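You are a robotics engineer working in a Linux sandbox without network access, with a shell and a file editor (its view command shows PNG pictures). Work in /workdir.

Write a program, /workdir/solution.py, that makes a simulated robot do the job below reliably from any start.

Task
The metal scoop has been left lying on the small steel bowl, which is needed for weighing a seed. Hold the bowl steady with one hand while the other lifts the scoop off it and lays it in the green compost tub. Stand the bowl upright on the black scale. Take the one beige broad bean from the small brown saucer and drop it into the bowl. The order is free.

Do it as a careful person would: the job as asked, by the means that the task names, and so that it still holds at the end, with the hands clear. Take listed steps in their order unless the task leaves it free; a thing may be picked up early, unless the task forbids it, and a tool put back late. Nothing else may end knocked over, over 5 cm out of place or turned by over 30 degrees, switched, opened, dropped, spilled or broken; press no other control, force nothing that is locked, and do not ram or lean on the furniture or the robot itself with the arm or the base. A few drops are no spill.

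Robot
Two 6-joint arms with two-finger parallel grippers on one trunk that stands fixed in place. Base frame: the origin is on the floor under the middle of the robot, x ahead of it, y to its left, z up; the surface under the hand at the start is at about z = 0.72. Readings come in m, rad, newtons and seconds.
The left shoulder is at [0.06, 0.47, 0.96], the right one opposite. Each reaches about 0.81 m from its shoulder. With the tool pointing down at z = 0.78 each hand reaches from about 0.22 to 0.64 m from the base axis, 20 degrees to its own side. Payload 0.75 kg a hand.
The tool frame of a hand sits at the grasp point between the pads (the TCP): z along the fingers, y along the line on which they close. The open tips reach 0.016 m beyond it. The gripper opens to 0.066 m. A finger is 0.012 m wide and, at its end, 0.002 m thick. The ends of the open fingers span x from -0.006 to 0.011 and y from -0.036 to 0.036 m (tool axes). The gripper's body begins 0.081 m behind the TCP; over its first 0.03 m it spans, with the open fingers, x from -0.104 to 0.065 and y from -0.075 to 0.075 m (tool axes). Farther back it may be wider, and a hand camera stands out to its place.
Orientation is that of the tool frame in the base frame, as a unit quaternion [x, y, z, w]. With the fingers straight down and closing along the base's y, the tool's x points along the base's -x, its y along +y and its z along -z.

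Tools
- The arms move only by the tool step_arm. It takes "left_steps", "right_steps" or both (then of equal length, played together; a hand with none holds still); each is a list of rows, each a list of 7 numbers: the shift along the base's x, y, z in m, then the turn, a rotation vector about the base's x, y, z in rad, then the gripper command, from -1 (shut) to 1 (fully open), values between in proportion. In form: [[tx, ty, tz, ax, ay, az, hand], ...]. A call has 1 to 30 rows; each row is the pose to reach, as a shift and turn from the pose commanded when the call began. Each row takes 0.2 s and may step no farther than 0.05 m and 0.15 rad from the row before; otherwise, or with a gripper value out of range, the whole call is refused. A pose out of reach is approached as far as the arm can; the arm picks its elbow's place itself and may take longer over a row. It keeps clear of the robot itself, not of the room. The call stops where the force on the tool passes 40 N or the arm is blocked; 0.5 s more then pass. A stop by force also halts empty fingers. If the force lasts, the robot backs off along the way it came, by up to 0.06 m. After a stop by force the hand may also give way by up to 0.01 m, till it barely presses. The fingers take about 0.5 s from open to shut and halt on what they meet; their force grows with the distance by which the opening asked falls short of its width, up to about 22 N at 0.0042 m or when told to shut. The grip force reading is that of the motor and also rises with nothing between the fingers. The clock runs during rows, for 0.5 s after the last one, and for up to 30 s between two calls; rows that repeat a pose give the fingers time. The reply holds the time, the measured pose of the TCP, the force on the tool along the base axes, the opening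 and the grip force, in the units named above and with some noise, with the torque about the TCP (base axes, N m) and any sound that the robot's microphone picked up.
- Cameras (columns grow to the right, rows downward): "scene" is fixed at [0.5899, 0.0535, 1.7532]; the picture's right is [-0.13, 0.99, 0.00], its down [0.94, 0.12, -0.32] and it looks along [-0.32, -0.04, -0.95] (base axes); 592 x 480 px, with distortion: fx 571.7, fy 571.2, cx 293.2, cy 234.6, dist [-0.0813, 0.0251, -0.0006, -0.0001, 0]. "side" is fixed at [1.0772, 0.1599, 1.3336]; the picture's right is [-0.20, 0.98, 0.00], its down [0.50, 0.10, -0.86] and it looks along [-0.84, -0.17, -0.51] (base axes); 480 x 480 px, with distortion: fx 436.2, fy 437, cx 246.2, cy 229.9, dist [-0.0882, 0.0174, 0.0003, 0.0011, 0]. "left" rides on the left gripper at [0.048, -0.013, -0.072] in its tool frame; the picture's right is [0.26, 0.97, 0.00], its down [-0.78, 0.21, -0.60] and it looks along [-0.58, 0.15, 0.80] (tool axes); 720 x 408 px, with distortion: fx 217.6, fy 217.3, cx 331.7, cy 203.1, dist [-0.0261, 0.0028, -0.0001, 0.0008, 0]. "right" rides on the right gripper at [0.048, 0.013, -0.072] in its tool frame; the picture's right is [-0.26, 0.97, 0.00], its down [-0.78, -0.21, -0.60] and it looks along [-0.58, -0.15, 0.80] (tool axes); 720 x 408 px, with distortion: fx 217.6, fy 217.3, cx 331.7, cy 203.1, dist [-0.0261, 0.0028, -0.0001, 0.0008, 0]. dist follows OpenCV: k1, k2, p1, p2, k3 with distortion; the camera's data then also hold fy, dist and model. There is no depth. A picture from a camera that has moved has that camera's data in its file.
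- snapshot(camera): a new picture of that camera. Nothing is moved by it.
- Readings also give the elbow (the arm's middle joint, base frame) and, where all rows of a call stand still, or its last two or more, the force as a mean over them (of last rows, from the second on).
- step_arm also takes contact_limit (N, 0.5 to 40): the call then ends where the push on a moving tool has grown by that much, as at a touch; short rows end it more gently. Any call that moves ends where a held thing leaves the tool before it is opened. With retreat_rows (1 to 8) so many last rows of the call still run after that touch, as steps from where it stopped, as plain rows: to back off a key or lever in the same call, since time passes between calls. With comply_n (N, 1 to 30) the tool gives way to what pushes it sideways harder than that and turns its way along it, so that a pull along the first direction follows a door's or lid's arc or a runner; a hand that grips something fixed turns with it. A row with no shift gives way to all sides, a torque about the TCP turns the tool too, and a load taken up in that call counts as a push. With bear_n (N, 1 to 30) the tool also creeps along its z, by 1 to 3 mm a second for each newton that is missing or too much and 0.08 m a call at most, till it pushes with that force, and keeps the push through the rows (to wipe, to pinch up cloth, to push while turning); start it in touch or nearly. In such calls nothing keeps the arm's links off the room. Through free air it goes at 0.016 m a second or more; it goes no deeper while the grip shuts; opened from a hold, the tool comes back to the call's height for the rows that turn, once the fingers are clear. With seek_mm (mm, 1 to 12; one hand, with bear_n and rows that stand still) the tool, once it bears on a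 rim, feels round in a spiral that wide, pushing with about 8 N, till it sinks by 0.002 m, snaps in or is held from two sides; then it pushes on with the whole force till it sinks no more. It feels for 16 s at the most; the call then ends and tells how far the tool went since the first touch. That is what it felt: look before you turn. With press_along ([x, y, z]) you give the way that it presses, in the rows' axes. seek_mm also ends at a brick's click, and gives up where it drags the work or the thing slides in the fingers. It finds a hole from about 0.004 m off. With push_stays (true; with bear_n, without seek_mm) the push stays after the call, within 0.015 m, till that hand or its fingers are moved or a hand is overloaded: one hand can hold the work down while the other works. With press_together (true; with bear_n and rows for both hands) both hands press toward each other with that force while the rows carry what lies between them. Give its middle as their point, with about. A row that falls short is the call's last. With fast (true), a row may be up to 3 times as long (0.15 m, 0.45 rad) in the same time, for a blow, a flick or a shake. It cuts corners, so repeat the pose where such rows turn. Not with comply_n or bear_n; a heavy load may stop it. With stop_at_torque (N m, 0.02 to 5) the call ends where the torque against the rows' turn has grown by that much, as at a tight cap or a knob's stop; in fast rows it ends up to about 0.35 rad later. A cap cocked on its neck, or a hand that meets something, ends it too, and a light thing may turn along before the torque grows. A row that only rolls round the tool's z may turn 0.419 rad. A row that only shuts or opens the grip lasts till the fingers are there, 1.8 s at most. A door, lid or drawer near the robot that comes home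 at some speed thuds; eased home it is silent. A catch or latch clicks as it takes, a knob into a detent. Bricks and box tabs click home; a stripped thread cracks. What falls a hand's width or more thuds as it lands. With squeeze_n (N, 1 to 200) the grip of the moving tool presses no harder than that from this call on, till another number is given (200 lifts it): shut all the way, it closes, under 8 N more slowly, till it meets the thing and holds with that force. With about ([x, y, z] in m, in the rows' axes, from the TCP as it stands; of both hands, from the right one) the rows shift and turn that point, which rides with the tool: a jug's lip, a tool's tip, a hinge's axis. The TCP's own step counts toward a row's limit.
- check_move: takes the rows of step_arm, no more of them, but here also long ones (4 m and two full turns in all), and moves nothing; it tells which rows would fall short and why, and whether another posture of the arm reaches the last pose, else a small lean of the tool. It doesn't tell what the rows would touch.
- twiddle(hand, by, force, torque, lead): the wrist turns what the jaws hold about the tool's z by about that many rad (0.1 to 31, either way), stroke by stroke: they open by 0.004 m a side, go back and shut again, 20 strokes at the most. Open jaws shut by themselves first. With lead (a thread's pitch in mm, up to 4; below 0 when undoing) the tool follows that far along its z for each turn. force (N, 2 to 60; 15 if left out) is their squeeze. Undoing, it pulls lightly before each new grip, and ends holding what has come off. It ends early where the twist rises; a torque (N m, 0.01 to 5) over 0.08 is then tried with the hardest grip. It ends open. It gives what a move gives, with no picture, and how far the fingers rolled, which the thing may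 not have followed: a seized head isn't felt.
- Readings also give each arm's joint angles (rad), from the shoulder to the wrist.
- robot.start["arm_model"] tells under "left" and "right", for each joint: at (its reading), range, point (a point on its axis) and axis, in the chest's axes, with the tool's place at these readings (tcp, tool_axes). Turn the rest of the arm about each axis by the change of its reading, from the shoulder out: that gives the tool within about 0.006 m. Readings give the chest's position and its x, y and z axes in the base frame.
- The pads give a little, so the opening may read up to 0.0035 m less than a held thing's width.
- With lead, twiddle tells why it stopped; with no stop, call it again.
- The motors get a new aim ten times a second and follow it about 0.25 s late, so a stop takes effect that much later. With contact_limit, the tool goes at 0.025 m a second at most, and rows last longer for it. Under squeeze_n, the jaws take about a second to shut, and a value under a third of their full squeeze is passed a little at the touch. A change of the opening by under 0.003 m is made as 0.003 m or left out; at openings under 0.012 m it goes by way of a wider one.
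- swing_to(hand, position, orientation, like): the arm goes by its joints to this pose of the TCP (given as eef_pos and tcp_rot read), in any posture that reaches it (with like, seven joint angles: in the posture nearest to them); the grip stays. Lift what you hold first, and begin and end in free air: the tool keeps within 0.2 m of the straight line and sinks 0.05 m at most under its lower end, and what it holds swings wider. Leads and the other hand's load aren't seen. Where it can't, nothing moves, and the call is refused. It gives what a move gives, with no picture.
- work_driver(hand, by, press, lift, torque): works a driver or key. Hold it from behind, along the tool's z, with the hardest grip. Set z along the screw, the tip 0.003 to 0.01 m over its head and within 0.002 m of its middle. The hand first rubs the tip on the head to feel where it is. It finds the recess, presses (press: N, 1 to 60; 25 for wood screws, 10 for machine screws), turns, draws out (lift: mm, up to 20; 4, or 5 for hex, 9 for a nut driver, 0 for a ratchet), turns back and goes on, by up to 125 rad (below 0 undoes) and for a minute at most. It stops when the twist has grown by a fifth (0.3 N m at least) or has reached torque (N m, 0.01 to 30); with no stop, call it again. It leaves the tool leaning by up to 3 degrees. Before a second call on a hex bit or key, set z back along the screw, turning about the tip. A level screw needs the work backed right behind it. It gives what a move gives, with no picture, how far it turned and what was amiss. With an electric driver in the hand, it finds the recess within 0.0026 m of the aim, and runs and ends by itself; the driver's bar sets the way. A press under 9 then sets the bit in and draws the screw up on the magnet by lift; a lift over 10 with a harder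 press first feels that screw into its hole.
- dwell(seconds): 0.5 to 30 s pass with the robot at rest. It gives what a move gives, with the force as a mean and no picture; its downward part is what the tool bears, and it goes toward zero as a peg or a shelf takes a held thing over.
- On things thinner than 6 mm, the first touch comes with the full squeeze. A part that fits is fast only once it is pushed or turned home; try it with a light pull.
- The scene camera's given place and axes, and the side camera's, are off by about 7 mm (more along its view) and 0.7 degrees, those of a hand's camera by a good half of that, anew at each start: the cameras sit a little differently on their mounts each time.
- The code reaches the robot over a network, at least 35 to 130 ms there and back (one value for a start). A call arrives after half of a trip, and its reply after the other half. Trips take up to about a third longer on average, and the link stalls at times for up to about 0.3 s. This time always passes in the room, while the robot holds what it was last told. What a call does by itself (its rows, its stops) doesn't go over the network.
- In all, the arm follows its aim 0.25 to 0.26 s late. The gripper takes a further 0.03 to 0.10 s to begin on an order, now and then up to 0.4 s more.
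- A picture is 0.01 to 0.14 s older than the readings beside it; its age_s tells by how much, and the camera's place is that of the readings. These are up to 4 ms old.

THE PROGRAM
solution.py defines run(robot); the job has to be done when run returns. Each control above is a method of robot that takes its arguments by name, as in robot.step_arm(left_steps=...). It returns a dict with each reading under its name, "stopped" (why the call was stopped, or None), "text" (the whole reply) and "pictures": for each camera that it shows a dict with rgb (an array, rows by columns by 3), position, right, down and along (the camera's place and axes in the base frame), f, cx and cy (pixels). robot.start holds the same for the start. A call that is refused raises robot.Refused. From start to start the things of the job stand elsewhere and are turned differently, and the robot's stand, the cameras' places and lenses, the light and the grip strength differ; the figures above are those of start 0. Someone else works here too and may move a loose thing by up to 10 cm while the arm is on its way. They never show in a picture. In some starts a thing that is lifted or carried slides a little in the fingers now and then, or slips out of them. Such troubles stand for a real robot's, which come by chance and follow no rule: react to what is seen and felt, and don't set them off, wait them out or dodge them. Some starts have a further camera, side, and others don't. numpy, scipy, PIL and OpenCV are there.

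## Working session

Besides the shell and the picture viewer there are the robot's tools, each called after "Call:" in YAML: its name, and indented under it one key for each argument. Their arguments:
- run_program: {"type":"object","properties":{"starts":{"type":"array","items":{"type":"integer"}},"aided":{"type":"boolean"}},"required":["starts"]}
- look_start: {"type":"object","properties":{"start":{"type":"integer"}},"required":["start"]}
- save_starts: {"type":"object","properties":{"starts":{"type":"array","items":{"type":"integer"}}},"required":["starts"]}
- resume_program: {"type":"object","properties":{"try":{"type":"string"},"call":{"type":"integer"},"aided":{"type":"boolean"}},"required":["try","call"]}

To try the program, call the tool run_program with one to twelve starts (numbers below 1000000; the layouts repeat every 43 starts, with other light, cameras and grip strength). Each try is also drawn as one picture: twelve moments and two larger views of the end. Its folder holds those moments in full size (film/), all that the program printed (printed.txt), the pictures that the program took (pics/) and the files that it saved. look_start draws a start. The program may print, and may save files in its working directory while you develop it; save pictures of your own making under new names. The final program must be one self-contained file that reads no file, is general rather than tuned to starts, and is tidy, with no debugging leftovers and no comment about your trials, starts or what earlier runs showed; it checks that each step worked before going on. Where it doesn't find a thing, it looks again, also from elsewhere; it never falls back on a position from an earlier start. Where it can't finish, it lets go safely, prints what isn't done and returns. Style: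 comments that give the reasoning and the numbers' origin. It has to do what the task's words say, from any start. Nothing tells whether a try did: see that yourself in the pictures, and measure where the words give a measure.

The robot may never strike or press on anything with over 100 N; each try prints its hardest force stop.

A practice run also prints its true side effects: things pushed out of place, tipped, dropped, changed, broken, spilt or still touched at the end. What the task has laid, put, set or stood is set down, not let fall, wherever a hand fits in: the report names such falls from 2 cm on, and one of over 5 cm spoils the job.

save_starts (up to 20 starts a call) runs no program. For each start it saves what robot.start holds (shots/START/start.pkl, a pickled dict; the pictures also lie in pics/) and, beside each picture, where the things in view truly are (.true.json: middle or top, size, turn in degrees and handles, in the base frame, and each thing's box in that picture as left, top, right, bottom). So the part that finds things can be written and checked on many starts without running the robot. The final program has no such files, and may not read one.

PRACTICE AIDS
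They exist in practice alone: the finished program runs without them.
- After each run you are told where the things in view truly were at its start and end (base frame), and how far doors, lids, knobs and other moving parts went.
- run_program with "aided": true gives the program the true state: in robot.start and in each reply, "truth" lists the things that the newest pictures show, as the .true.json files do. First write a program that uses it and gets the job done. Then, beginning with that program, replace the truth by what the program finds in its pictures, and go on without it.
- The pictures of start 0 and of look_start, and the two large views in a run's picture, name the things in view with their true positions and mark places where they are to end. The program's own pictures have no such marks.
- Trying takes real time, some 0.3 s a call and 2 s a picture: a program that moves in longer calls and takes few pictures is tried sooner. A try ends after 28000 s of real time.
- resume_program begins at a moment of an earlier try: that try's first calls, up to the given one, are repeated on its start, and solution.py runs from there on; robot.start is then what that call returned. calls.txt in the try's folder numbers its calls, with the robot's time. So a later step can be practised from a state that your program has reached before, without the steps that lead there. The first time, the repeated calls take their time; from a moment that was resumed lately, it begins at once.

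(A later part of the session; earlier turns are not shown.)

View /tmp/v.png

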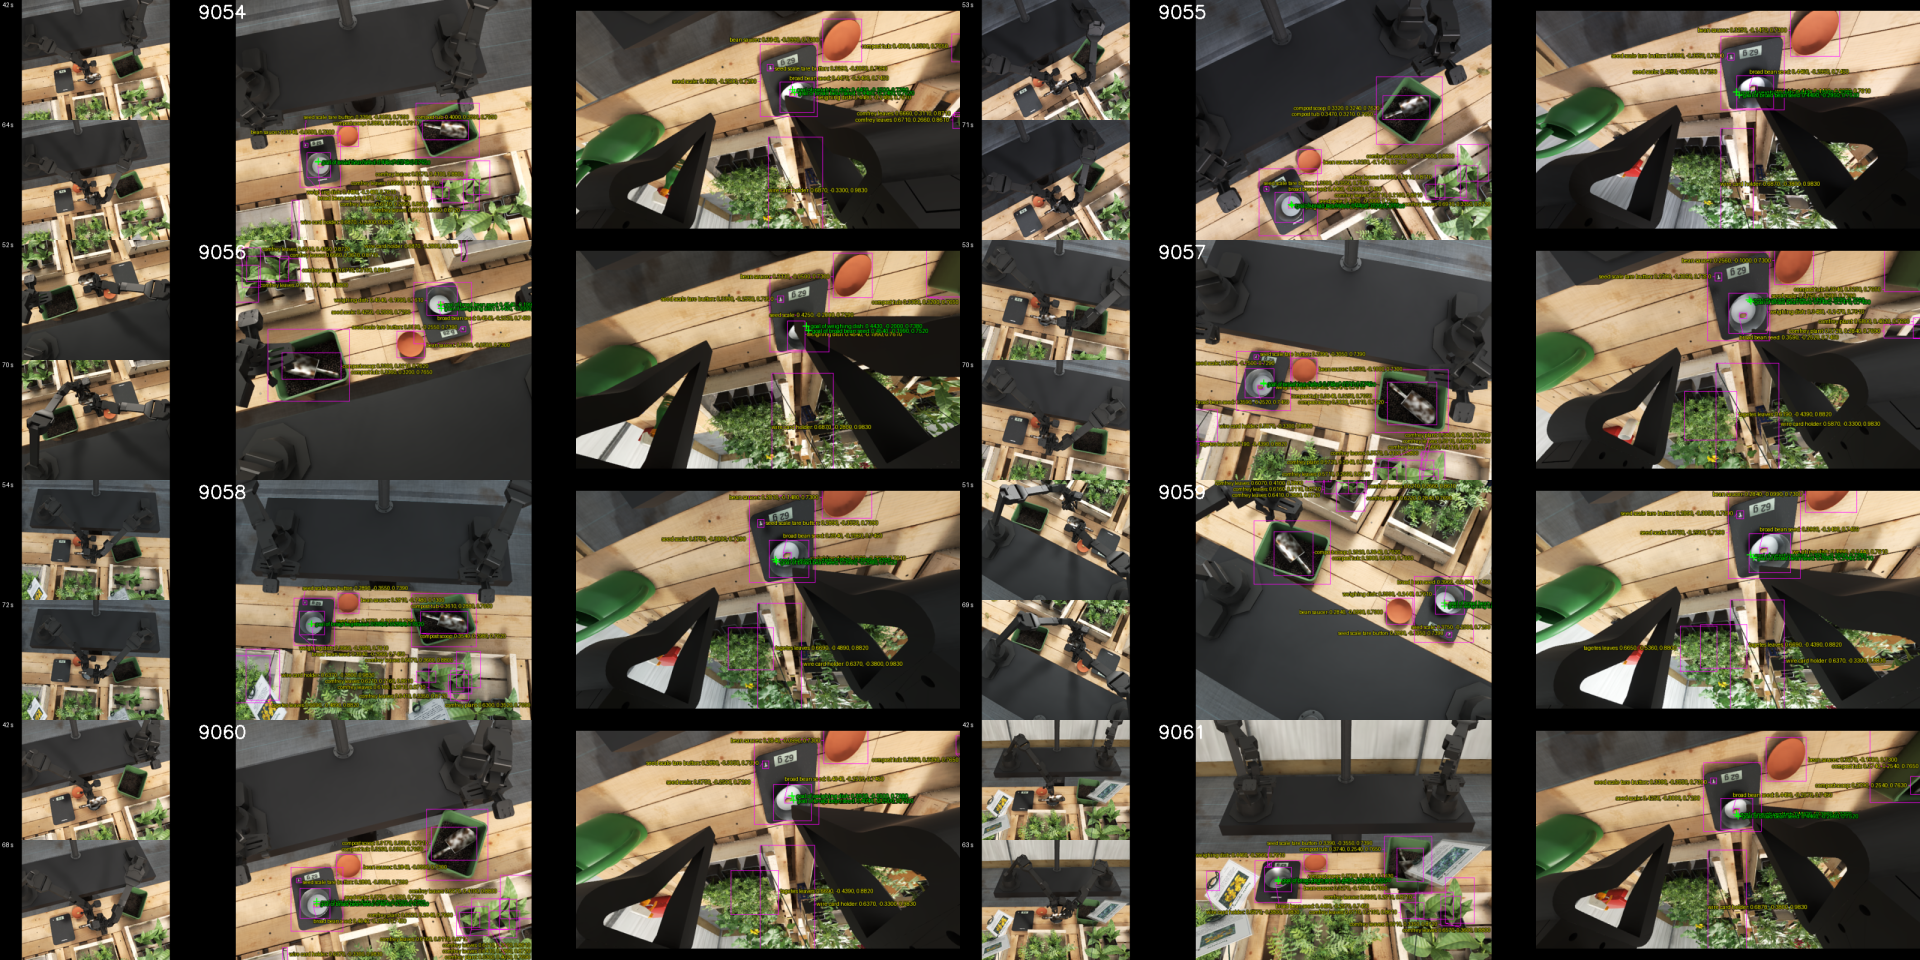

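Call:
run_program:
  starts: [9062,9063,9064,9065,9066,9067,9068]

```text
start 9062: the program ran to its end; ended at 250 s after 147 calls; force stops 0; side effects: none; picture: runs/039_start9062/film.png
truly, at the start (base frame, m): weighing dish middle [0.455, 0.0, 0.743], turned -90.0 degrees; compost scoop middle [0.455, -0.01, 0.778], turned -89.0 degrees; compost tub middle [0.35, 0.253, 0.765], turned -82.0 degrees; seed scale pan top [0.443, -0.25, 0.738], turned -90.0 degrees; broad bean seed middle [0.33, -0.1, 0.727], turned -90.0 degrees; bean saucer middle [0.33, -0.1, 0.73], turned -90.0 degrees; seed scale middle [0.425, -0.25, 0.729], turned -90.0 degrees; seed scale tare button middle [0.339, -0.305, 0.739], slid to -0.0 (shut 0.0, open 0.002); tansy leaves middle [0.675, -0.02, 0.842], turned to 0.3 degrees (shut 0.0, open 75.0); tansy leaves middle [0.715, -0.141, 0.844], turned to 0.1 degrees (shut 0.0, open 75.0); tansy leaves middle [0.69, 0.032, 0.844], turned to -0.0 degrees (shut 0.0, open 75.0); tansy leaves middle [0.716, -0.089, 0.831], turned to 0.0 degrees (shut 0.0, open 75.0); wire card holder middle [0.687, -0.33, 0.983], turned -90.0 degrees
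truly, at the end (base frame, m): weighing dish middle [0.449, -0.249, 0.761], turned -135.0 degrees; compost scoop middle [0.333, 0.251, 0.762], turned -115.0 degrees; compost tub middle [0.347, 0.252, 0.765], turned -83.0 degrees; seed scale pan top [0.443, -0.25, 0.738], turned -90.0 degrees; broad bean seed middle [0.448, -0.253, 0.745], turned -94.0 degrees; seed scale tare button middle [0.339, -0.305, 0.739], slid to -0.0 (shut 0.0, open 0.002); seed scale middle [0.425, -0.25, 0.729], turned -90.0 degrees; comfrey leaves middle [0.657, 0.41, 0.88], turned to 0.6 degrees (shut 0.0, open 75.0); bean saucer middle [0.33, -0.098, 0.73], turned -90.0 degrees; wire card holder middle [0.687, -0.33, 0.983], turned -90.0 degrees; comfrey leaves middle [0.666, 0.311, 0.871], turned to 0.2 degrees (shut 0.0, open 75.0); comfrey leaves middle [0.671, 0.266, 0.861], turned to 0.0 degrees (shut 0.0, open 75.0); comfrey leaves middle [0.691, 0.385, 0.872], turned to -0.3 degrees (shut 0.0, open 75.0)
truly, parts that move: seed scale tare button slides from 0 (shut) to 2 (open) mm: -0 at the start, -0 to -0 on the way, -0 at the end; tansy leaves turns from 0 (shut) to 75 (open) degrees: 0.3 at the start, -0 to 0.3 on the way, -0 at the end; tansy leaves turns from 0 (shut) to 75 (open) degrees: 0.1 at the start, 0 to 0.1 on the way, 0 at the end; comfrey leaves turns from 0 (shut) to 75 (open) degrees: 0.6 at the start, -0.3 to 0.6 on the way, -0.3 at the end; comfrey leaves turns from 0 (shut) to 75 (open) degrees: 0.2 at the start, 0 to 0.2 on the way, 0 at the end; tagetes leaves turns from 0 (shut) to 75 (open) degrees: 0.1 at the start, 0.1 to 0.1 on the way, 0.1 at the end; comfrey leaves turns from 0 (shut) to 75 (open) degrees: 0 at the start, 0 to 0.6 on the way, 0.6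 at the end; tansy leaves turns from 0 (shut) to 75 (open) degrees: 0.3 at the start, 0.3 to 0.3 on the way, 0.3 at the end
Done.

start 9063: the program ran to its end; ended at 252 s after 150 calls; force stops 0; side effects: none; picture: runs/039_start9063/film.png
truly, at the start (base frame, m): weighing dish middle [0.455, -0.05, 0.743], turned -90.0 degrees; compost scoop middle [0.455, -0.059, 0.778], turned -89.0 degrees; compost tub middle [0.393, 0.354, 0.765], turned -167.0 degrees; seed scale pan top [0.443, -0.3, 0.738], turned -90.0 degrees; broad bean seed middle [0.33, -0.15, 0.727], turned -90.0 degrees; bean saucer middle [0.33, -0.15, 0.73], turned -90.0 degrees; seed scale middle [0.425, -0.3, 0.729], turned -90.0 degrees; seed scale tare button middle [0.339, -0.355, 0.739], slid to -0.0 (shut 0.0, open 0.002); comfrey leaves middle [0.671, 0.216, 0.861], turned to 0.0 degrees (shut 0.0, open 75.0); comfrey leaves middle [0.666, 0.261, 0.871], turned to 0.2 degrees (shut 0.0, open 75.0); tansy leaves middle [0.675, -0.07, 0.842], turned to 0.3 degrees (shut 0.0, open 75.0); comfrey leaves middle [0.657, 0.36, 0.88], turned to 0.6 degrees (shut 0.0, open 75.0); tansy leaves middle [0.69, -0.017, 0.844], turned to -0.0 degrees (shut 0.0, open 75.0); comfrey plant middle [0.672, 0.234, 0.769], turned -93.0 degrees; comfrey leaves middle [0.691, 0.336, 0.872], turned to -0.3 degrees (shut 0.0, open 75.0); tansy leaves middle [0.715, -0.191, 0.844], turned to 0.1 degrees (shut 0.0, open 75.0)
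truly, at the end (base frame, m): weighing dish middle [0.451, -0.299, 0.761], turned -139.0 degrees; compost scoop middle [0.396, 0.344, 0.762], turned -141.0 degrees; compost tub middle [0.393, 0.354, 0.765], turned -167.0 degrees; seed scale pan top [0.443, -0.3, 0.738], turned -90.0 degrees; broad bean seed middle [0.451, -0.304, 0.745], turned -85.0 degrees; seed scale tare button middle [0.339, -0.355, 0.739], slid to -0.0 (shut 0.0, open 0.002); seed scale middle [0.425, -0.3, 0.729], turned -90.0 degrees; bean saucer middle [0.337, -0.149, 0.73], turned -90.0 degrees; comfrey leaves middle [0.657, 0.36, 0.88], turned to 0.6 degrees (shut 0.0, open 75.0); wire card holder middle [0.687, -0.38, 0.983], turned -90.0 degrees; comfrey leaves middle [0.666, 0.261, 0.871], turned to 0.2 degrees (shut 0.0, open 75.0); comfrey leaves middle [0.691, 0.336, 0.872], turned to -0.3 degrees (shut 0.0, open 75.0); comfrey leaves middle [0.671, 0.216, 0.861], turned to 0.0 degrees (shut 0.0, open 75.0)
truly, parts that move: seed scale tare button slides from 0 (shut) to 2 (open) mm: -0 at the start, -0 to -0 on the way, -0 at the end; comfrey leaves turns from 0 (shut) to 75 (open) degrees: 0 at the start, 0 to 0.2 on the way, 0 at the end; tansy leaves turns from 0 (shut) to 75 (open) degrees: 0.3 at the start, -0 to 0.3 on the way, -0 at the end; comfrey leaves turns from 0 (shut) to 75 (open) degrees: 0.6 at the start, -0.3 to 0.6 on the way, -0.3 at the end; tansy leaves turns from 0 (shut) to 75 (open) degrees: 0.1 at the start, 0 to 0.1 on the way, 0 at the end; tagetes leaves turns from 0 (shut) to 75 (open) degrees: 0.1 at the start, 0.1 to 0.1 on the way, 0.1 at the end; comfrey leaves turns from 0 (shut) to 75 (open) degrees: 0.6 at the start, 0 to 0.6 on the way, 0.6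 at the end; tansy leaves turns from 0 (shut) to 75 (open) degrees: 0.3 at the start, 0.3 to 0.3 on the way, 0.3 at the end
Done.

start 9064: the program ran to its end; ended at 256 s after 153 calls; force stops 0; side effects: none; picture: runs/039_start9064/film.png
truly, at the start (base frame, m): weighing dish middle [0.455, -0.05, 0.743], turned -90.0 degrees; compost scoop middle [0.455, -0.06, 0.778], turned -89.0 degrees; compost tub middle [0.381, 0.346, 0.765], turned 129.0 degrees; seed scale pan top [0.443, -0.3, 0.738], turned -90.0 degrees; broad bean seed middle [0.33, -0.15, 0.727], turned -90.0 degrees; bean saucer middle [0.33, -0.15, 0.73], turned -90.0 degrees; seed scale tare button middle [0.339, -0.355, 0.739], slid to -0.0 (shut 0.0, open 0.002); seed scale middle [0.425, -0.3, 0.729], turned -90.0 degrees; comfrey leaves middle [0.671, 0.216, 0.861], turned to 0.0 degrees (shut 0.0, open 75.0); wire card holder middle [0.687, -0.38, 0.983], turned -90.0 degrees; comfrey leaves middle [0.666, 0.261, 0.871], turned to 0.2 degrees (shut 0.0, open 75.0); tansy leaves middle [0.69, -0.018, 0.844], turned to -0.0 degrees (shut 0.0, open 75.0); tansy leaves middle [0.674, -0.07, 0.842], turned to 0.3 degrees (shut 0.0, open 75.0); tansy leaves middle [0.715, -0.191, 0.844], turned to 0.1 degrees (shut 0.0, open 75.0); comfrey plant middle [0.672, 0.234, 0.769], turned -93.0 degrees; tansy leaves middle [0.716, -0.139, 0.831], turned to 0.0 degrees (shut 0.0, open 75.0)
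truly, at the end (base frame, m): weighing dish middle [0.451, -0.298, 0.761], turned -138.0 degrees; compost scoop middle [0.368, 0.356, 0.762], turned -86.0 degrees; compost tub middle [0.38, 0.347, 0.765], turned 130.0 degrees; seed scale pan top [0.443, -0.3, 0.738], turned -90.0 degrees; broad bean seed middle [0.449, -0.301, 0.745], turned -100.0 degrees; seed scale tare button middle [0.339, -0.355, 0.739], slid to -0.0 (shut 0.0, open 0.002); seed scale middle [0.425, -0.3, 0.729], turned -90.0 degrees; bean saucer middle [0.337, -0.147, 0.73], turned -90.0 degrees; comfrey leaves middle [0.657, 0.36, 0.88], turned to 0.6 degrees (shut 0.0, open 75.0); wire card holder middle [0.687, -0.38, 0.983], turned -90.0 degrees; comfrey leaves middle [0.666, 0.261, 0.871], turned to 0.2 degrees (shut 0.0, open 75.0); comfrey leaves middle [0.691, 0.335, 0.872], turned to -0.3 degrees (shut 0.0, open 75.0); comfrey leaves middle [0.671, 0.216, 0.861], turned to 0.0 degrees (shut 0.0, open 75.0)
truly, parts that move: seed scale tare button slides from 0 (shut) to 2 (open) mm: -0 at the start, -0 to -0 on the way, -0 at the end; comfrey leaves turns from 0 (shut) to 75 (open) degrees: 0 at the start, 0 to 0.2 on the way, 0 at the end; tansy leaves turns from 0 (shut) to 75 (open) degrees: -0 at the start, -0 to 0.3 on the way, -0 at the end; tansy leaves turns from 0 (shut) to 75 (open) degrees: 0.1 at the start, 0 to 0.1 on the way, 0 at the end; comfrey leaves turns from 0 (shut) to 75 (open) degrees: 0.6 at the start, -0.3 to 0.6 on the way, -0.3 at the end; tagetes leaves turns from 0 (shut) to 75 (open) degrees: 0.1 at the start, 0.1 to 0.1 on the way, 0.1 at the end; comfrey leaves turns from 0 (shut) to 75 (open) degrees: 0 at the start, 0 to 0.6 on the way, 0.6 at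 the end; tansy leaves turns from 0 (shut) to 75 (open) degrees: 0.3 at the start, 0.3 to 0.3 on the way, 0.3 at the end
Done.

start 9065: the program ran to its end; ended at 240 s after 146 calls; force stops 0; side effects: none; picture: runs/039_start9065/film.png
truly, at the start (base frame, m): weighing dish middle [0.405, 0.0, 0.743], turned -90.0 degrees; compost scoop middle [0.405, -0.009, 0.778], turned -89.0 degrees; compost tub middle [0.336, 0.334, 0.765], turned -21.0 degrees; seed scale pan top [0.393, -0.25, 0.738], turned -90.0 degrees; broad bean seed middle [0.28, -0.1, 0.727], turned -90.0 degrees; bean saucer middle [0.28, -0.1, 0.73], turned -90.0 degrees; seed scale middle [0.375, -0.25, 0.729], turned -90.0 degrees; seed scale tare button middle [0.289, -0.305, 0.739], slid to -0.0 (shut 0.0, open 0.002); tansy leaves middle [0.625, -0.02, 0.842], turned to 0.3 degrees (shut 0.0, open 75.0); tansy leaves middle [0.665, -0.141, 0.844], turned to 0.1 degrees (shut 0.0, open 75.0); tansy leaves middle [0.666, -0.088, 0.831], turned to 0.0 degrees (shut 0.0, open 75.0); tansy leaves middle [0.64, 0.033, 0.844], turned to -0.0 degrees (shut 0.0, open 75.0); comfrey leaves middle [0.621, 0.266, 0.861], turned to 0.0 degrees (shut 0.0, open 75.0); comfrey leaves middle [0.616, 0.311, 0.871], turned to 0.2 degrees (shut 0.0, open 75.0); wire card holder middle [0.637, -0.33, 0.983], turned -90.0 degrees; tansy plant middle [0.638, 0.008, 0.766], turned -93.0 degrees
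truly, at the end (base frame, m): weighing dish middle [0.395, -0.247, 0.761], turned -136.0 degrees; compost scoop middle [0.347, 0.334, 0.761], turned -171.0 degrees; compost tub middle [0.336, 0.334, 0.765], turned -21.0 degrees; seed scale pan top [0.393, -0.25, 0.738], turned -90.0 degrees; broad bean seed middle [0.392, -0.258, 0.745], turned -82.0 degrees; seed scale tare button middle [0.289, -0.305, 0.739], slid to -0.0 (shut 0.0, open 0.002); seed scale middle [0.375, -0.25, 0.729], turned -90.0 degrees; comfrey leaves middle [0.607, 0.41, 0.88], turned to 0.6 degrees (shut 0.0, open 75.0); wire card holder middle [0.637, -0.33, 0.983], turned -90.0 degrees; comfrey leaves middle [0.616, 0.311, 0.871], turned to 0.2 degrees (shut 0.0, open 75.0); comfrey leaves middle [0.621, 0.266, 0.861], turned to 0.0 degrees (shut 0.0, open 75.0); comfrey leaves middle [0.641, 0.386, 0.872], turned to -0.3 degrees (shut 0.0, open 75.0); bean saucer middle [0.277, -0.1, 0.73], turned -90.0 degrees; tagetes leaves middle [0.669, -0.439, 0.882], turned to 0.1 degrees (shut 0.0, open 75.0); comfrey plant middle [0.622, 0.284, 0.769], turned -93.0 degrees; comfrey plant middle [0.63, 0.402, 0.769], turned -87.0 degrees
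truly, parts that move: seed scale tare button slides from 0 (shut) to 2 (open) mm: -0 at the start, -0 to -0 on the way, -0 at the end; tansy leaves turns from 0 (shut) to 75 (open) degrees: 0.3 at the start, -0 to 0.3 on the way, 0.3 at the end; tansy leaves turns from 0 (shut) to 75 (open) degrees: 0.1 at the start, 0 to 0.1 on the way, 0 at the end; comfrey leaves turns from 0 (shut) to 75 (open) degrees: 0 at the start, 0 to 0.2 on the way, 0 at the end; comfrey leaves turns from 0 (shut) to 75 (open) degrees: 0.6 at the start, -0.3 to 0.6 on the way, -0.3 at the end; tagetes leaves turns from 0 (shut) to 75 (open) degrees: 0.1 at the start, 0.1 to 0.1 on the way, 0.1 at the end; tansy leaves turns from 0 (shut) to 75 (open) degrees: 0.3 at the start, 0.3 to 0.3 on the way, 0.3 at the end; comfrey leaves turns from 0 (shut) to 75 (open) degrees: 0 at the start, 0 to 0.6 on the way, 0.6 at the end
Done.

start 9066: the program ran to its end; ended at 235 s after 136 calls; force stops 0; side effects: none; picture: runs/039_start9066/film.png
truly, at the start (base frame, m): weighing dish middle [0.405, 0.0, 0.743], turned -90.0 degrees; compost scoop middle [0.405, -0.009, 0.778], turned -89.0 degrees; compost tub middle [0.365, 0.342, 0.765], turned -80.0 degrees; seed scale pan top [0.393, -0.25, 0.738], turned -90.0 degrees; broad bean seed middle [0.28, -0.1, 0.727], turned -90.0 degrees; seed scale middle [0.375, -0.25, 0.729], turned -90.0 degrees; bean saucer middle [0.28, -0.1, 0.73], turned -90.0 degrees; seed scale tare button middle [0.289, -0.305, 0.739], slid to -0.0 (shut 0.0, open 0.002); wire card holder middle [0.637, -0.33, 0.983], turned -90.0 degrees; tansy leaves middle [0.665, -0.141, 0.844], turned to 0.1 degrees (shut 0.0, open 75.0);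 tansy leaves middle [0.625, -0.02, 0.842], turned to 0.3 degrees (shut 0.0, open 75.0); tansy leaves middle [0.666, -0.088, 0.831], turned to 0.0 degrees (shut 0.0, open 75.0); comfrey leaves middle [0.621, 0.266, 0.861], turned to 0.0 degrees (shut 0.0, open 75.0); tansy leaves middle [0.64, 0.033, 0.844], turned to -0.0 degrees (shut 0.0, open 75.0); tansy plant middle [0.668, -0.119, 0.766], turned -86.0 degrees; comfrey leaves middle [0.616, 0.311, 0.871], turned to 0.2 degrees (shut 0.0, open 75.0)
truly, at the end (base frame, m): weighing dish middle [0.396, -0.248, 0.761], turned -133.0 degrees; compost scoop middle [0.36, 0.365, 0.763], turned -120.0 degrees; compost tub middle [0.365, 0.344, 0.765], turned -80.0 degrees; seed scale pan top [0.393, -0.25, 0.738], turned -90.0 degrees; broad bean seed middle [0.397, -0.248, 0.745], turned -73.0 degrees; seed scale tare button middle [0.289, -0.305, 0.739], slid to -0.0 (shut 0.0, open 0.002); seed scale middle [0.375, -0.25, 0.729], turned -90.0 degrees; wire card holder middle [0.637, -0.33, 0.983], turned -90.0 degrees; comfrey leaves middle [0.607, 0.41, 0.88], turned to 0.6 degrees (shut 0.0, open 75.0); comfrey leaves middle [0.616, 0.311, 0.871], turned to 0.2 degrees (shut 0.0, open 75.0); comfrey leaves middle [0.621, 0.266, 0.861], turned to 0.0 degrees (shut 0.0, open 75.0); comfrey leaves middle [0.641, 0.386, 0.872], turned to -0.3 degrees (shut 0.0, open 75.0); bean saucer middle [0.281, -0.1, 0.73], turned -90.0 degrees; tagetes leaves middle [0.669, -0.439, 0.882], turned to 0.1 degrees (shut 0.0, open 75.0); comfrey plant middle [0.622, 0.284, 0.769], turned -93.0 degrees; comfrey plant middle [0.63, 0.402, 0.769], turned -87.0 degrees
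truly, parts that move: seed scale tare button slides from 0 (shut) to 2 (open) mm: -0 at the start, -0 to -0 on the way, -0 at the end; tansy leaves turns from 0 (shut) to 75 (open) degrees: 0.1 at the start, 0 to 0.1 on the way, 0 at the end; tansy leaves turns from 0 (shut) to 75 (open) degrees: 0.3 at the start, -0 to 0.3 on the way, 0.3 at the end; comfrey leaves turns from 0 (shut) to 75 (open) degrees: 0 at the start, 0 to 0.2 on the way, 0 at the end; comfrey leaves turns from 0 (shut) to 75 (open) degrees: 0.6 at the start, -0.3 to 0.6 on the way, -0.3 at the end; tagetes leaves turns from 0 (shut) to 75 (open) degrees: 0.1 at the start, 0.1 to 0.1 on the way, 0.1 at the end; tansy leaves turns from 0 (shut) to 75 (open) degrees: 0.3 at the start, 0.3 to 0.3 on the way, 0.3 at the end; comfrey leaves turns from 0 (shut) to 75 (open) degrees: 0 at the start, 0 to 0.6 on the way, 0.6 at the end
Done.

start 9067: the program ran to its end; ended at 249 s after 148 calls; force stops 0; side effects: none; picture: runs/039_start9067/film.png
truly, at the start (base frame, m): weighing dish middle [0.405, 0.0, 0.743], turned -90.0 degrees; compost scoop middle [0.405, -0.009, 0.778], turned -89.0 degrees; compost tub middle [0.341, 0.342, 0.765], turned 109.0 degrees; seed scale pan top [0.393, -0.25, 0.738], turned -90.0 degrees; broad bean seed middle [0.28, -0.1, 0.727], turned -90.0 degrees; seed scale middle [0.375, -0.25, 0.729], turned -90.0 degrees; wire card holder middle [0.637, -0.33, 0.983], turned -90.0 degrees; seed scale tare button middle [0.289, -0.305, 0.739], slid to -0.0 (shut 0.0, open 0.002); tansy leaves middle [0.665, -0.141, 0.844], turned to 0.1 degrees (shut 0.0, open 75.0); bean saucer middle [0.28, -0.1, 0.73], turned -90.0 degrees;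 tansy leaves middle [0.625, -0.02, 0.842], turned to 0.3 degrees (shut 0.0, open 75.0); tansy leaves middle [0.666, -0.088, 0.831], turned to 0.0 degrees (shut 0.0, open 75.0); tansy plant middle [0.668, -0.119, 0.766], turned -86.0 degrees; tagetes leaves middle [0.669, -0.439, 0.882], turned to 0.1 degrees (shut 0.0, open 75.0); tansy leaves middle [0.64, 0.033, 0.844], turned to -0.0 degrees (shut 0.0, open 75.0); comfrey leaves middle [0.621, 0.266, 0.861], turned to 0.0 degrees (shut 0.0, open 75.0)
truly, at the end (base frame, m): weighing dish middle [0.404, -0.249, 0.761], turned -138.0 degrees; compost scoop middle [0.312, 0.347, 0.76], turned -105.0 degrees; compost tub middle [0.335, 0.339, 0.765], turned 107.0 degrees; seed scale pan top [0.393, -0.25, 0.738], turned -90.0 degrees; broad bean seed middle [0.403, -0.251, 0.745], turned -86.0 degrees; seed scale tare button middle [0.289, -0.305, 0.739], slid to -0.0 (shut 0.0, open 0.002); seed scale middle [0.375, -0.25, 0.729], turned -90.0 degrees; comfrey leaves middle [0.607, 0.41, 0.88], turned to 0.6 degrees (shut 0.0, open 75.0); wire card holder middle [0.637, -0.33, 0.983], turned -90.0 degrees; comfrey leaves middle [0.616, 0.311, 0.871], turned to 0.2 degrees (shut 0.0, open 75.0); comfrey leaves middle [0.621, 0.266, 0.861], turned to 0.0 degrees (shut 0.0, open 75.0); comfrey leaves middle [0.641, 0.386, 0.872], turned to -0.3 degrees (shut 0.0, open 75.0); bean saucer middle [0.278, -0.097, 0.73], turned -90.0 degrees; tagetes leaves middle [0.669, -0.439, 0.882], turned to 0.1 degrees (shut 0.0, open 75.0); comfrey plant middle [0.622, 0.284, 0.769], turned -93.0 degrees; comfrey plant middle [0.63, 0.402, 0.769], turned -87.0 degrees
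truly, parts that move: seed scale tare button slides from 0 (shut) to 2 (open) mm: -0 at the start, -0 to -0 on the way, -0 at the end; tansy leaves turns from 0 (shut) to 75 (open) degrees: 0.1 at the start, 0 to 0.1 on the way, 0 at the end; tansy leaves turns from 0 (shut) to 75 (open) degrees: 0.3 at the start, -0 to 0.3 on the way, 0.3 at the end; tagetes leaves turns from 0 (shut) to 75 (open) degrees: 0.1 at the start, 0.1 to 0.1 on the way, 0.1 at the end; comfrey leaves turns from 0 (shut) to 75 (open) degrees: 0 at the start, 0 to 0.6 on the way, 0.6 at the end; comfrey leaves turns from 0 (shut) to 75 (open) degrees: 0.6 at the start, -0.3 to 0.6 on the way, -0.3 at the end; comfrey leaves turns from 0 (shut) to 75 (open) degrees: 0.2 at the start, 0 to 0.2 on the way, 0 at the end; tansy leaves turns from 0 (shut) to 75 (open) degrees: 0.3 at the start, 0.3 to 0.3 on the way, 0.3 at the end
Done.

start 9068: the program ran to its end; ended at 266 s after 156 calls; force stops 0; side effects: none; picture: runs/039_start9068/film.png
truly, at the start (base frame, m): weighing dish middle [0.455, -0.05, 0.743], turned -90.0 degrees; compost scoop middle [0.455, -0.06, 0.778], turned -89.0 degrees; compost tub middle [0.373, 0.213, 0.765], turned 1.0 degrees; seed scale pan top [0.443, -0.3, 0.738], turned -90.0 degrees; broad bean seed middle [0.33, -0.15, 0.727], turned -90.0 degrees; wire card holder middle [0.687, -0.38, 0.983], turned -90.0 degrees; seed scale middle [0.425, -0.3, 0.729], turned -90.0 degrees; seed scale tare button middle [0.339, -0.355, 0.739], slid to -0.0 (shut 0.0, open 0.002); bean saucer middle [0.33, -0.15, 0.73], turned -90.0 degrees; comfrey leaves middle [0.671, 0.216, 0.861], turned to 0.0 degrees (shut 0.0, open 75.0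); tansy leaves middle [0.69, -0.018, 0.844], turned to -0.0 degrees (shut 0.0, open 75.0); comfrey leaves middle [0.666, 0.261, 0.871], turned to 0.2 degrees (shut 0.0, open 75.0); tansy leaves middle [0.674, -0.07, 0.842], turned to 0.3 degrees (shut 0.0, open 75.0); tansy leaves middle [0.715, -0.191, 0.844], turned to 0.1 degrees (shut 0.0, open 75.0); tagetes leaves middle [0.719, -0.489, 0.882], turned to 0.1 degrees (shut 0.0, open 75.0); tansy leaves middle [0.716, -0.139, 0.831], turned to 0.0 degrees (shut 0.0, open 75.0)
truly, at the end (base frame, m): weighing dish middle [0.447, -0.296, 0.761], turned -132.0 degrees; compost scoop middle [0.383, 0.206, 0.762], turned -150.0 degrees; compost tub middle [0.373, 0.213, 0.765], turned 1.0 degrees; seed scale pan top [0.443, -0.3, 0.738], turned -90.0 degrees; broad bean seed middle [0.446, -0.305, 0.745], turned -75.0 degrees; seed scale tare button middle [0.339, -0.355, 0.739], slid to -0.0 (shut 0.0, open 0.002); seed scale middle [0.425, -0.3, 0.729], turned -90.0 degrees; bean saucer middle [0.335, -0.149, 0.73], turned -90.0 degrees; comfrey leaves middle [0.657, 0.36, 0.88], turned to 0.6 degrees (shut 0.0, open 75.0); wire card holder middle [0.687, -0.38, 0.983], turned -90.0 degrees; comfrey leaves middle [0.666, 0.261, 0.871], turned to 0.2 degrees (shut 0.0, open 75.0); comfrey leaves middle [0.691, 0.335, 0.872], turned to -0.3 degrees (shut 0.0, open 75.0)
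truly, parts that move: seed scale tare button slides from 0 (shut) to 2 (open) mm: -0 at the start, -0 to -0 on the way, -0 at the end; comfrey leaves turns from 0 (shut) to 75 (open) degrees: 0 at the start, 0 to 0.2 on the way, 0.2 at the end; tansy leaves turns from 0 (shut) to 75 (open) degrees: -0 at the start, -0 to 0.3 on the way, -0 at the end; tansy leaves turns from 0 (shut) to 75 (open) degrees: 0.1 at the start, 0 to 0.1 on the way, 0 at the end; tagetes leaves turns from 0 (shut) to 75 (open) degrees: 0.1 at the start, 0.1 to 0.1 on the way, 0.1 at the end; comfrey leaves turns from 0 (shut) to 75 (open) degrees: 0.6 at the start, -0.3 to 0.6 on the way, -0.3 at the end; comfrey leaves turns from 0 (shut) to 75 (open) degrees: 0.6 at the start, 0 to 0.6 on the way, 0.6 at the end; tansy leaves turns from 0 (shut) to 75 (open) degrees: 0.3 at the start, 0.3 to 0.3 on the way, 0.3 at the end
Done.
```

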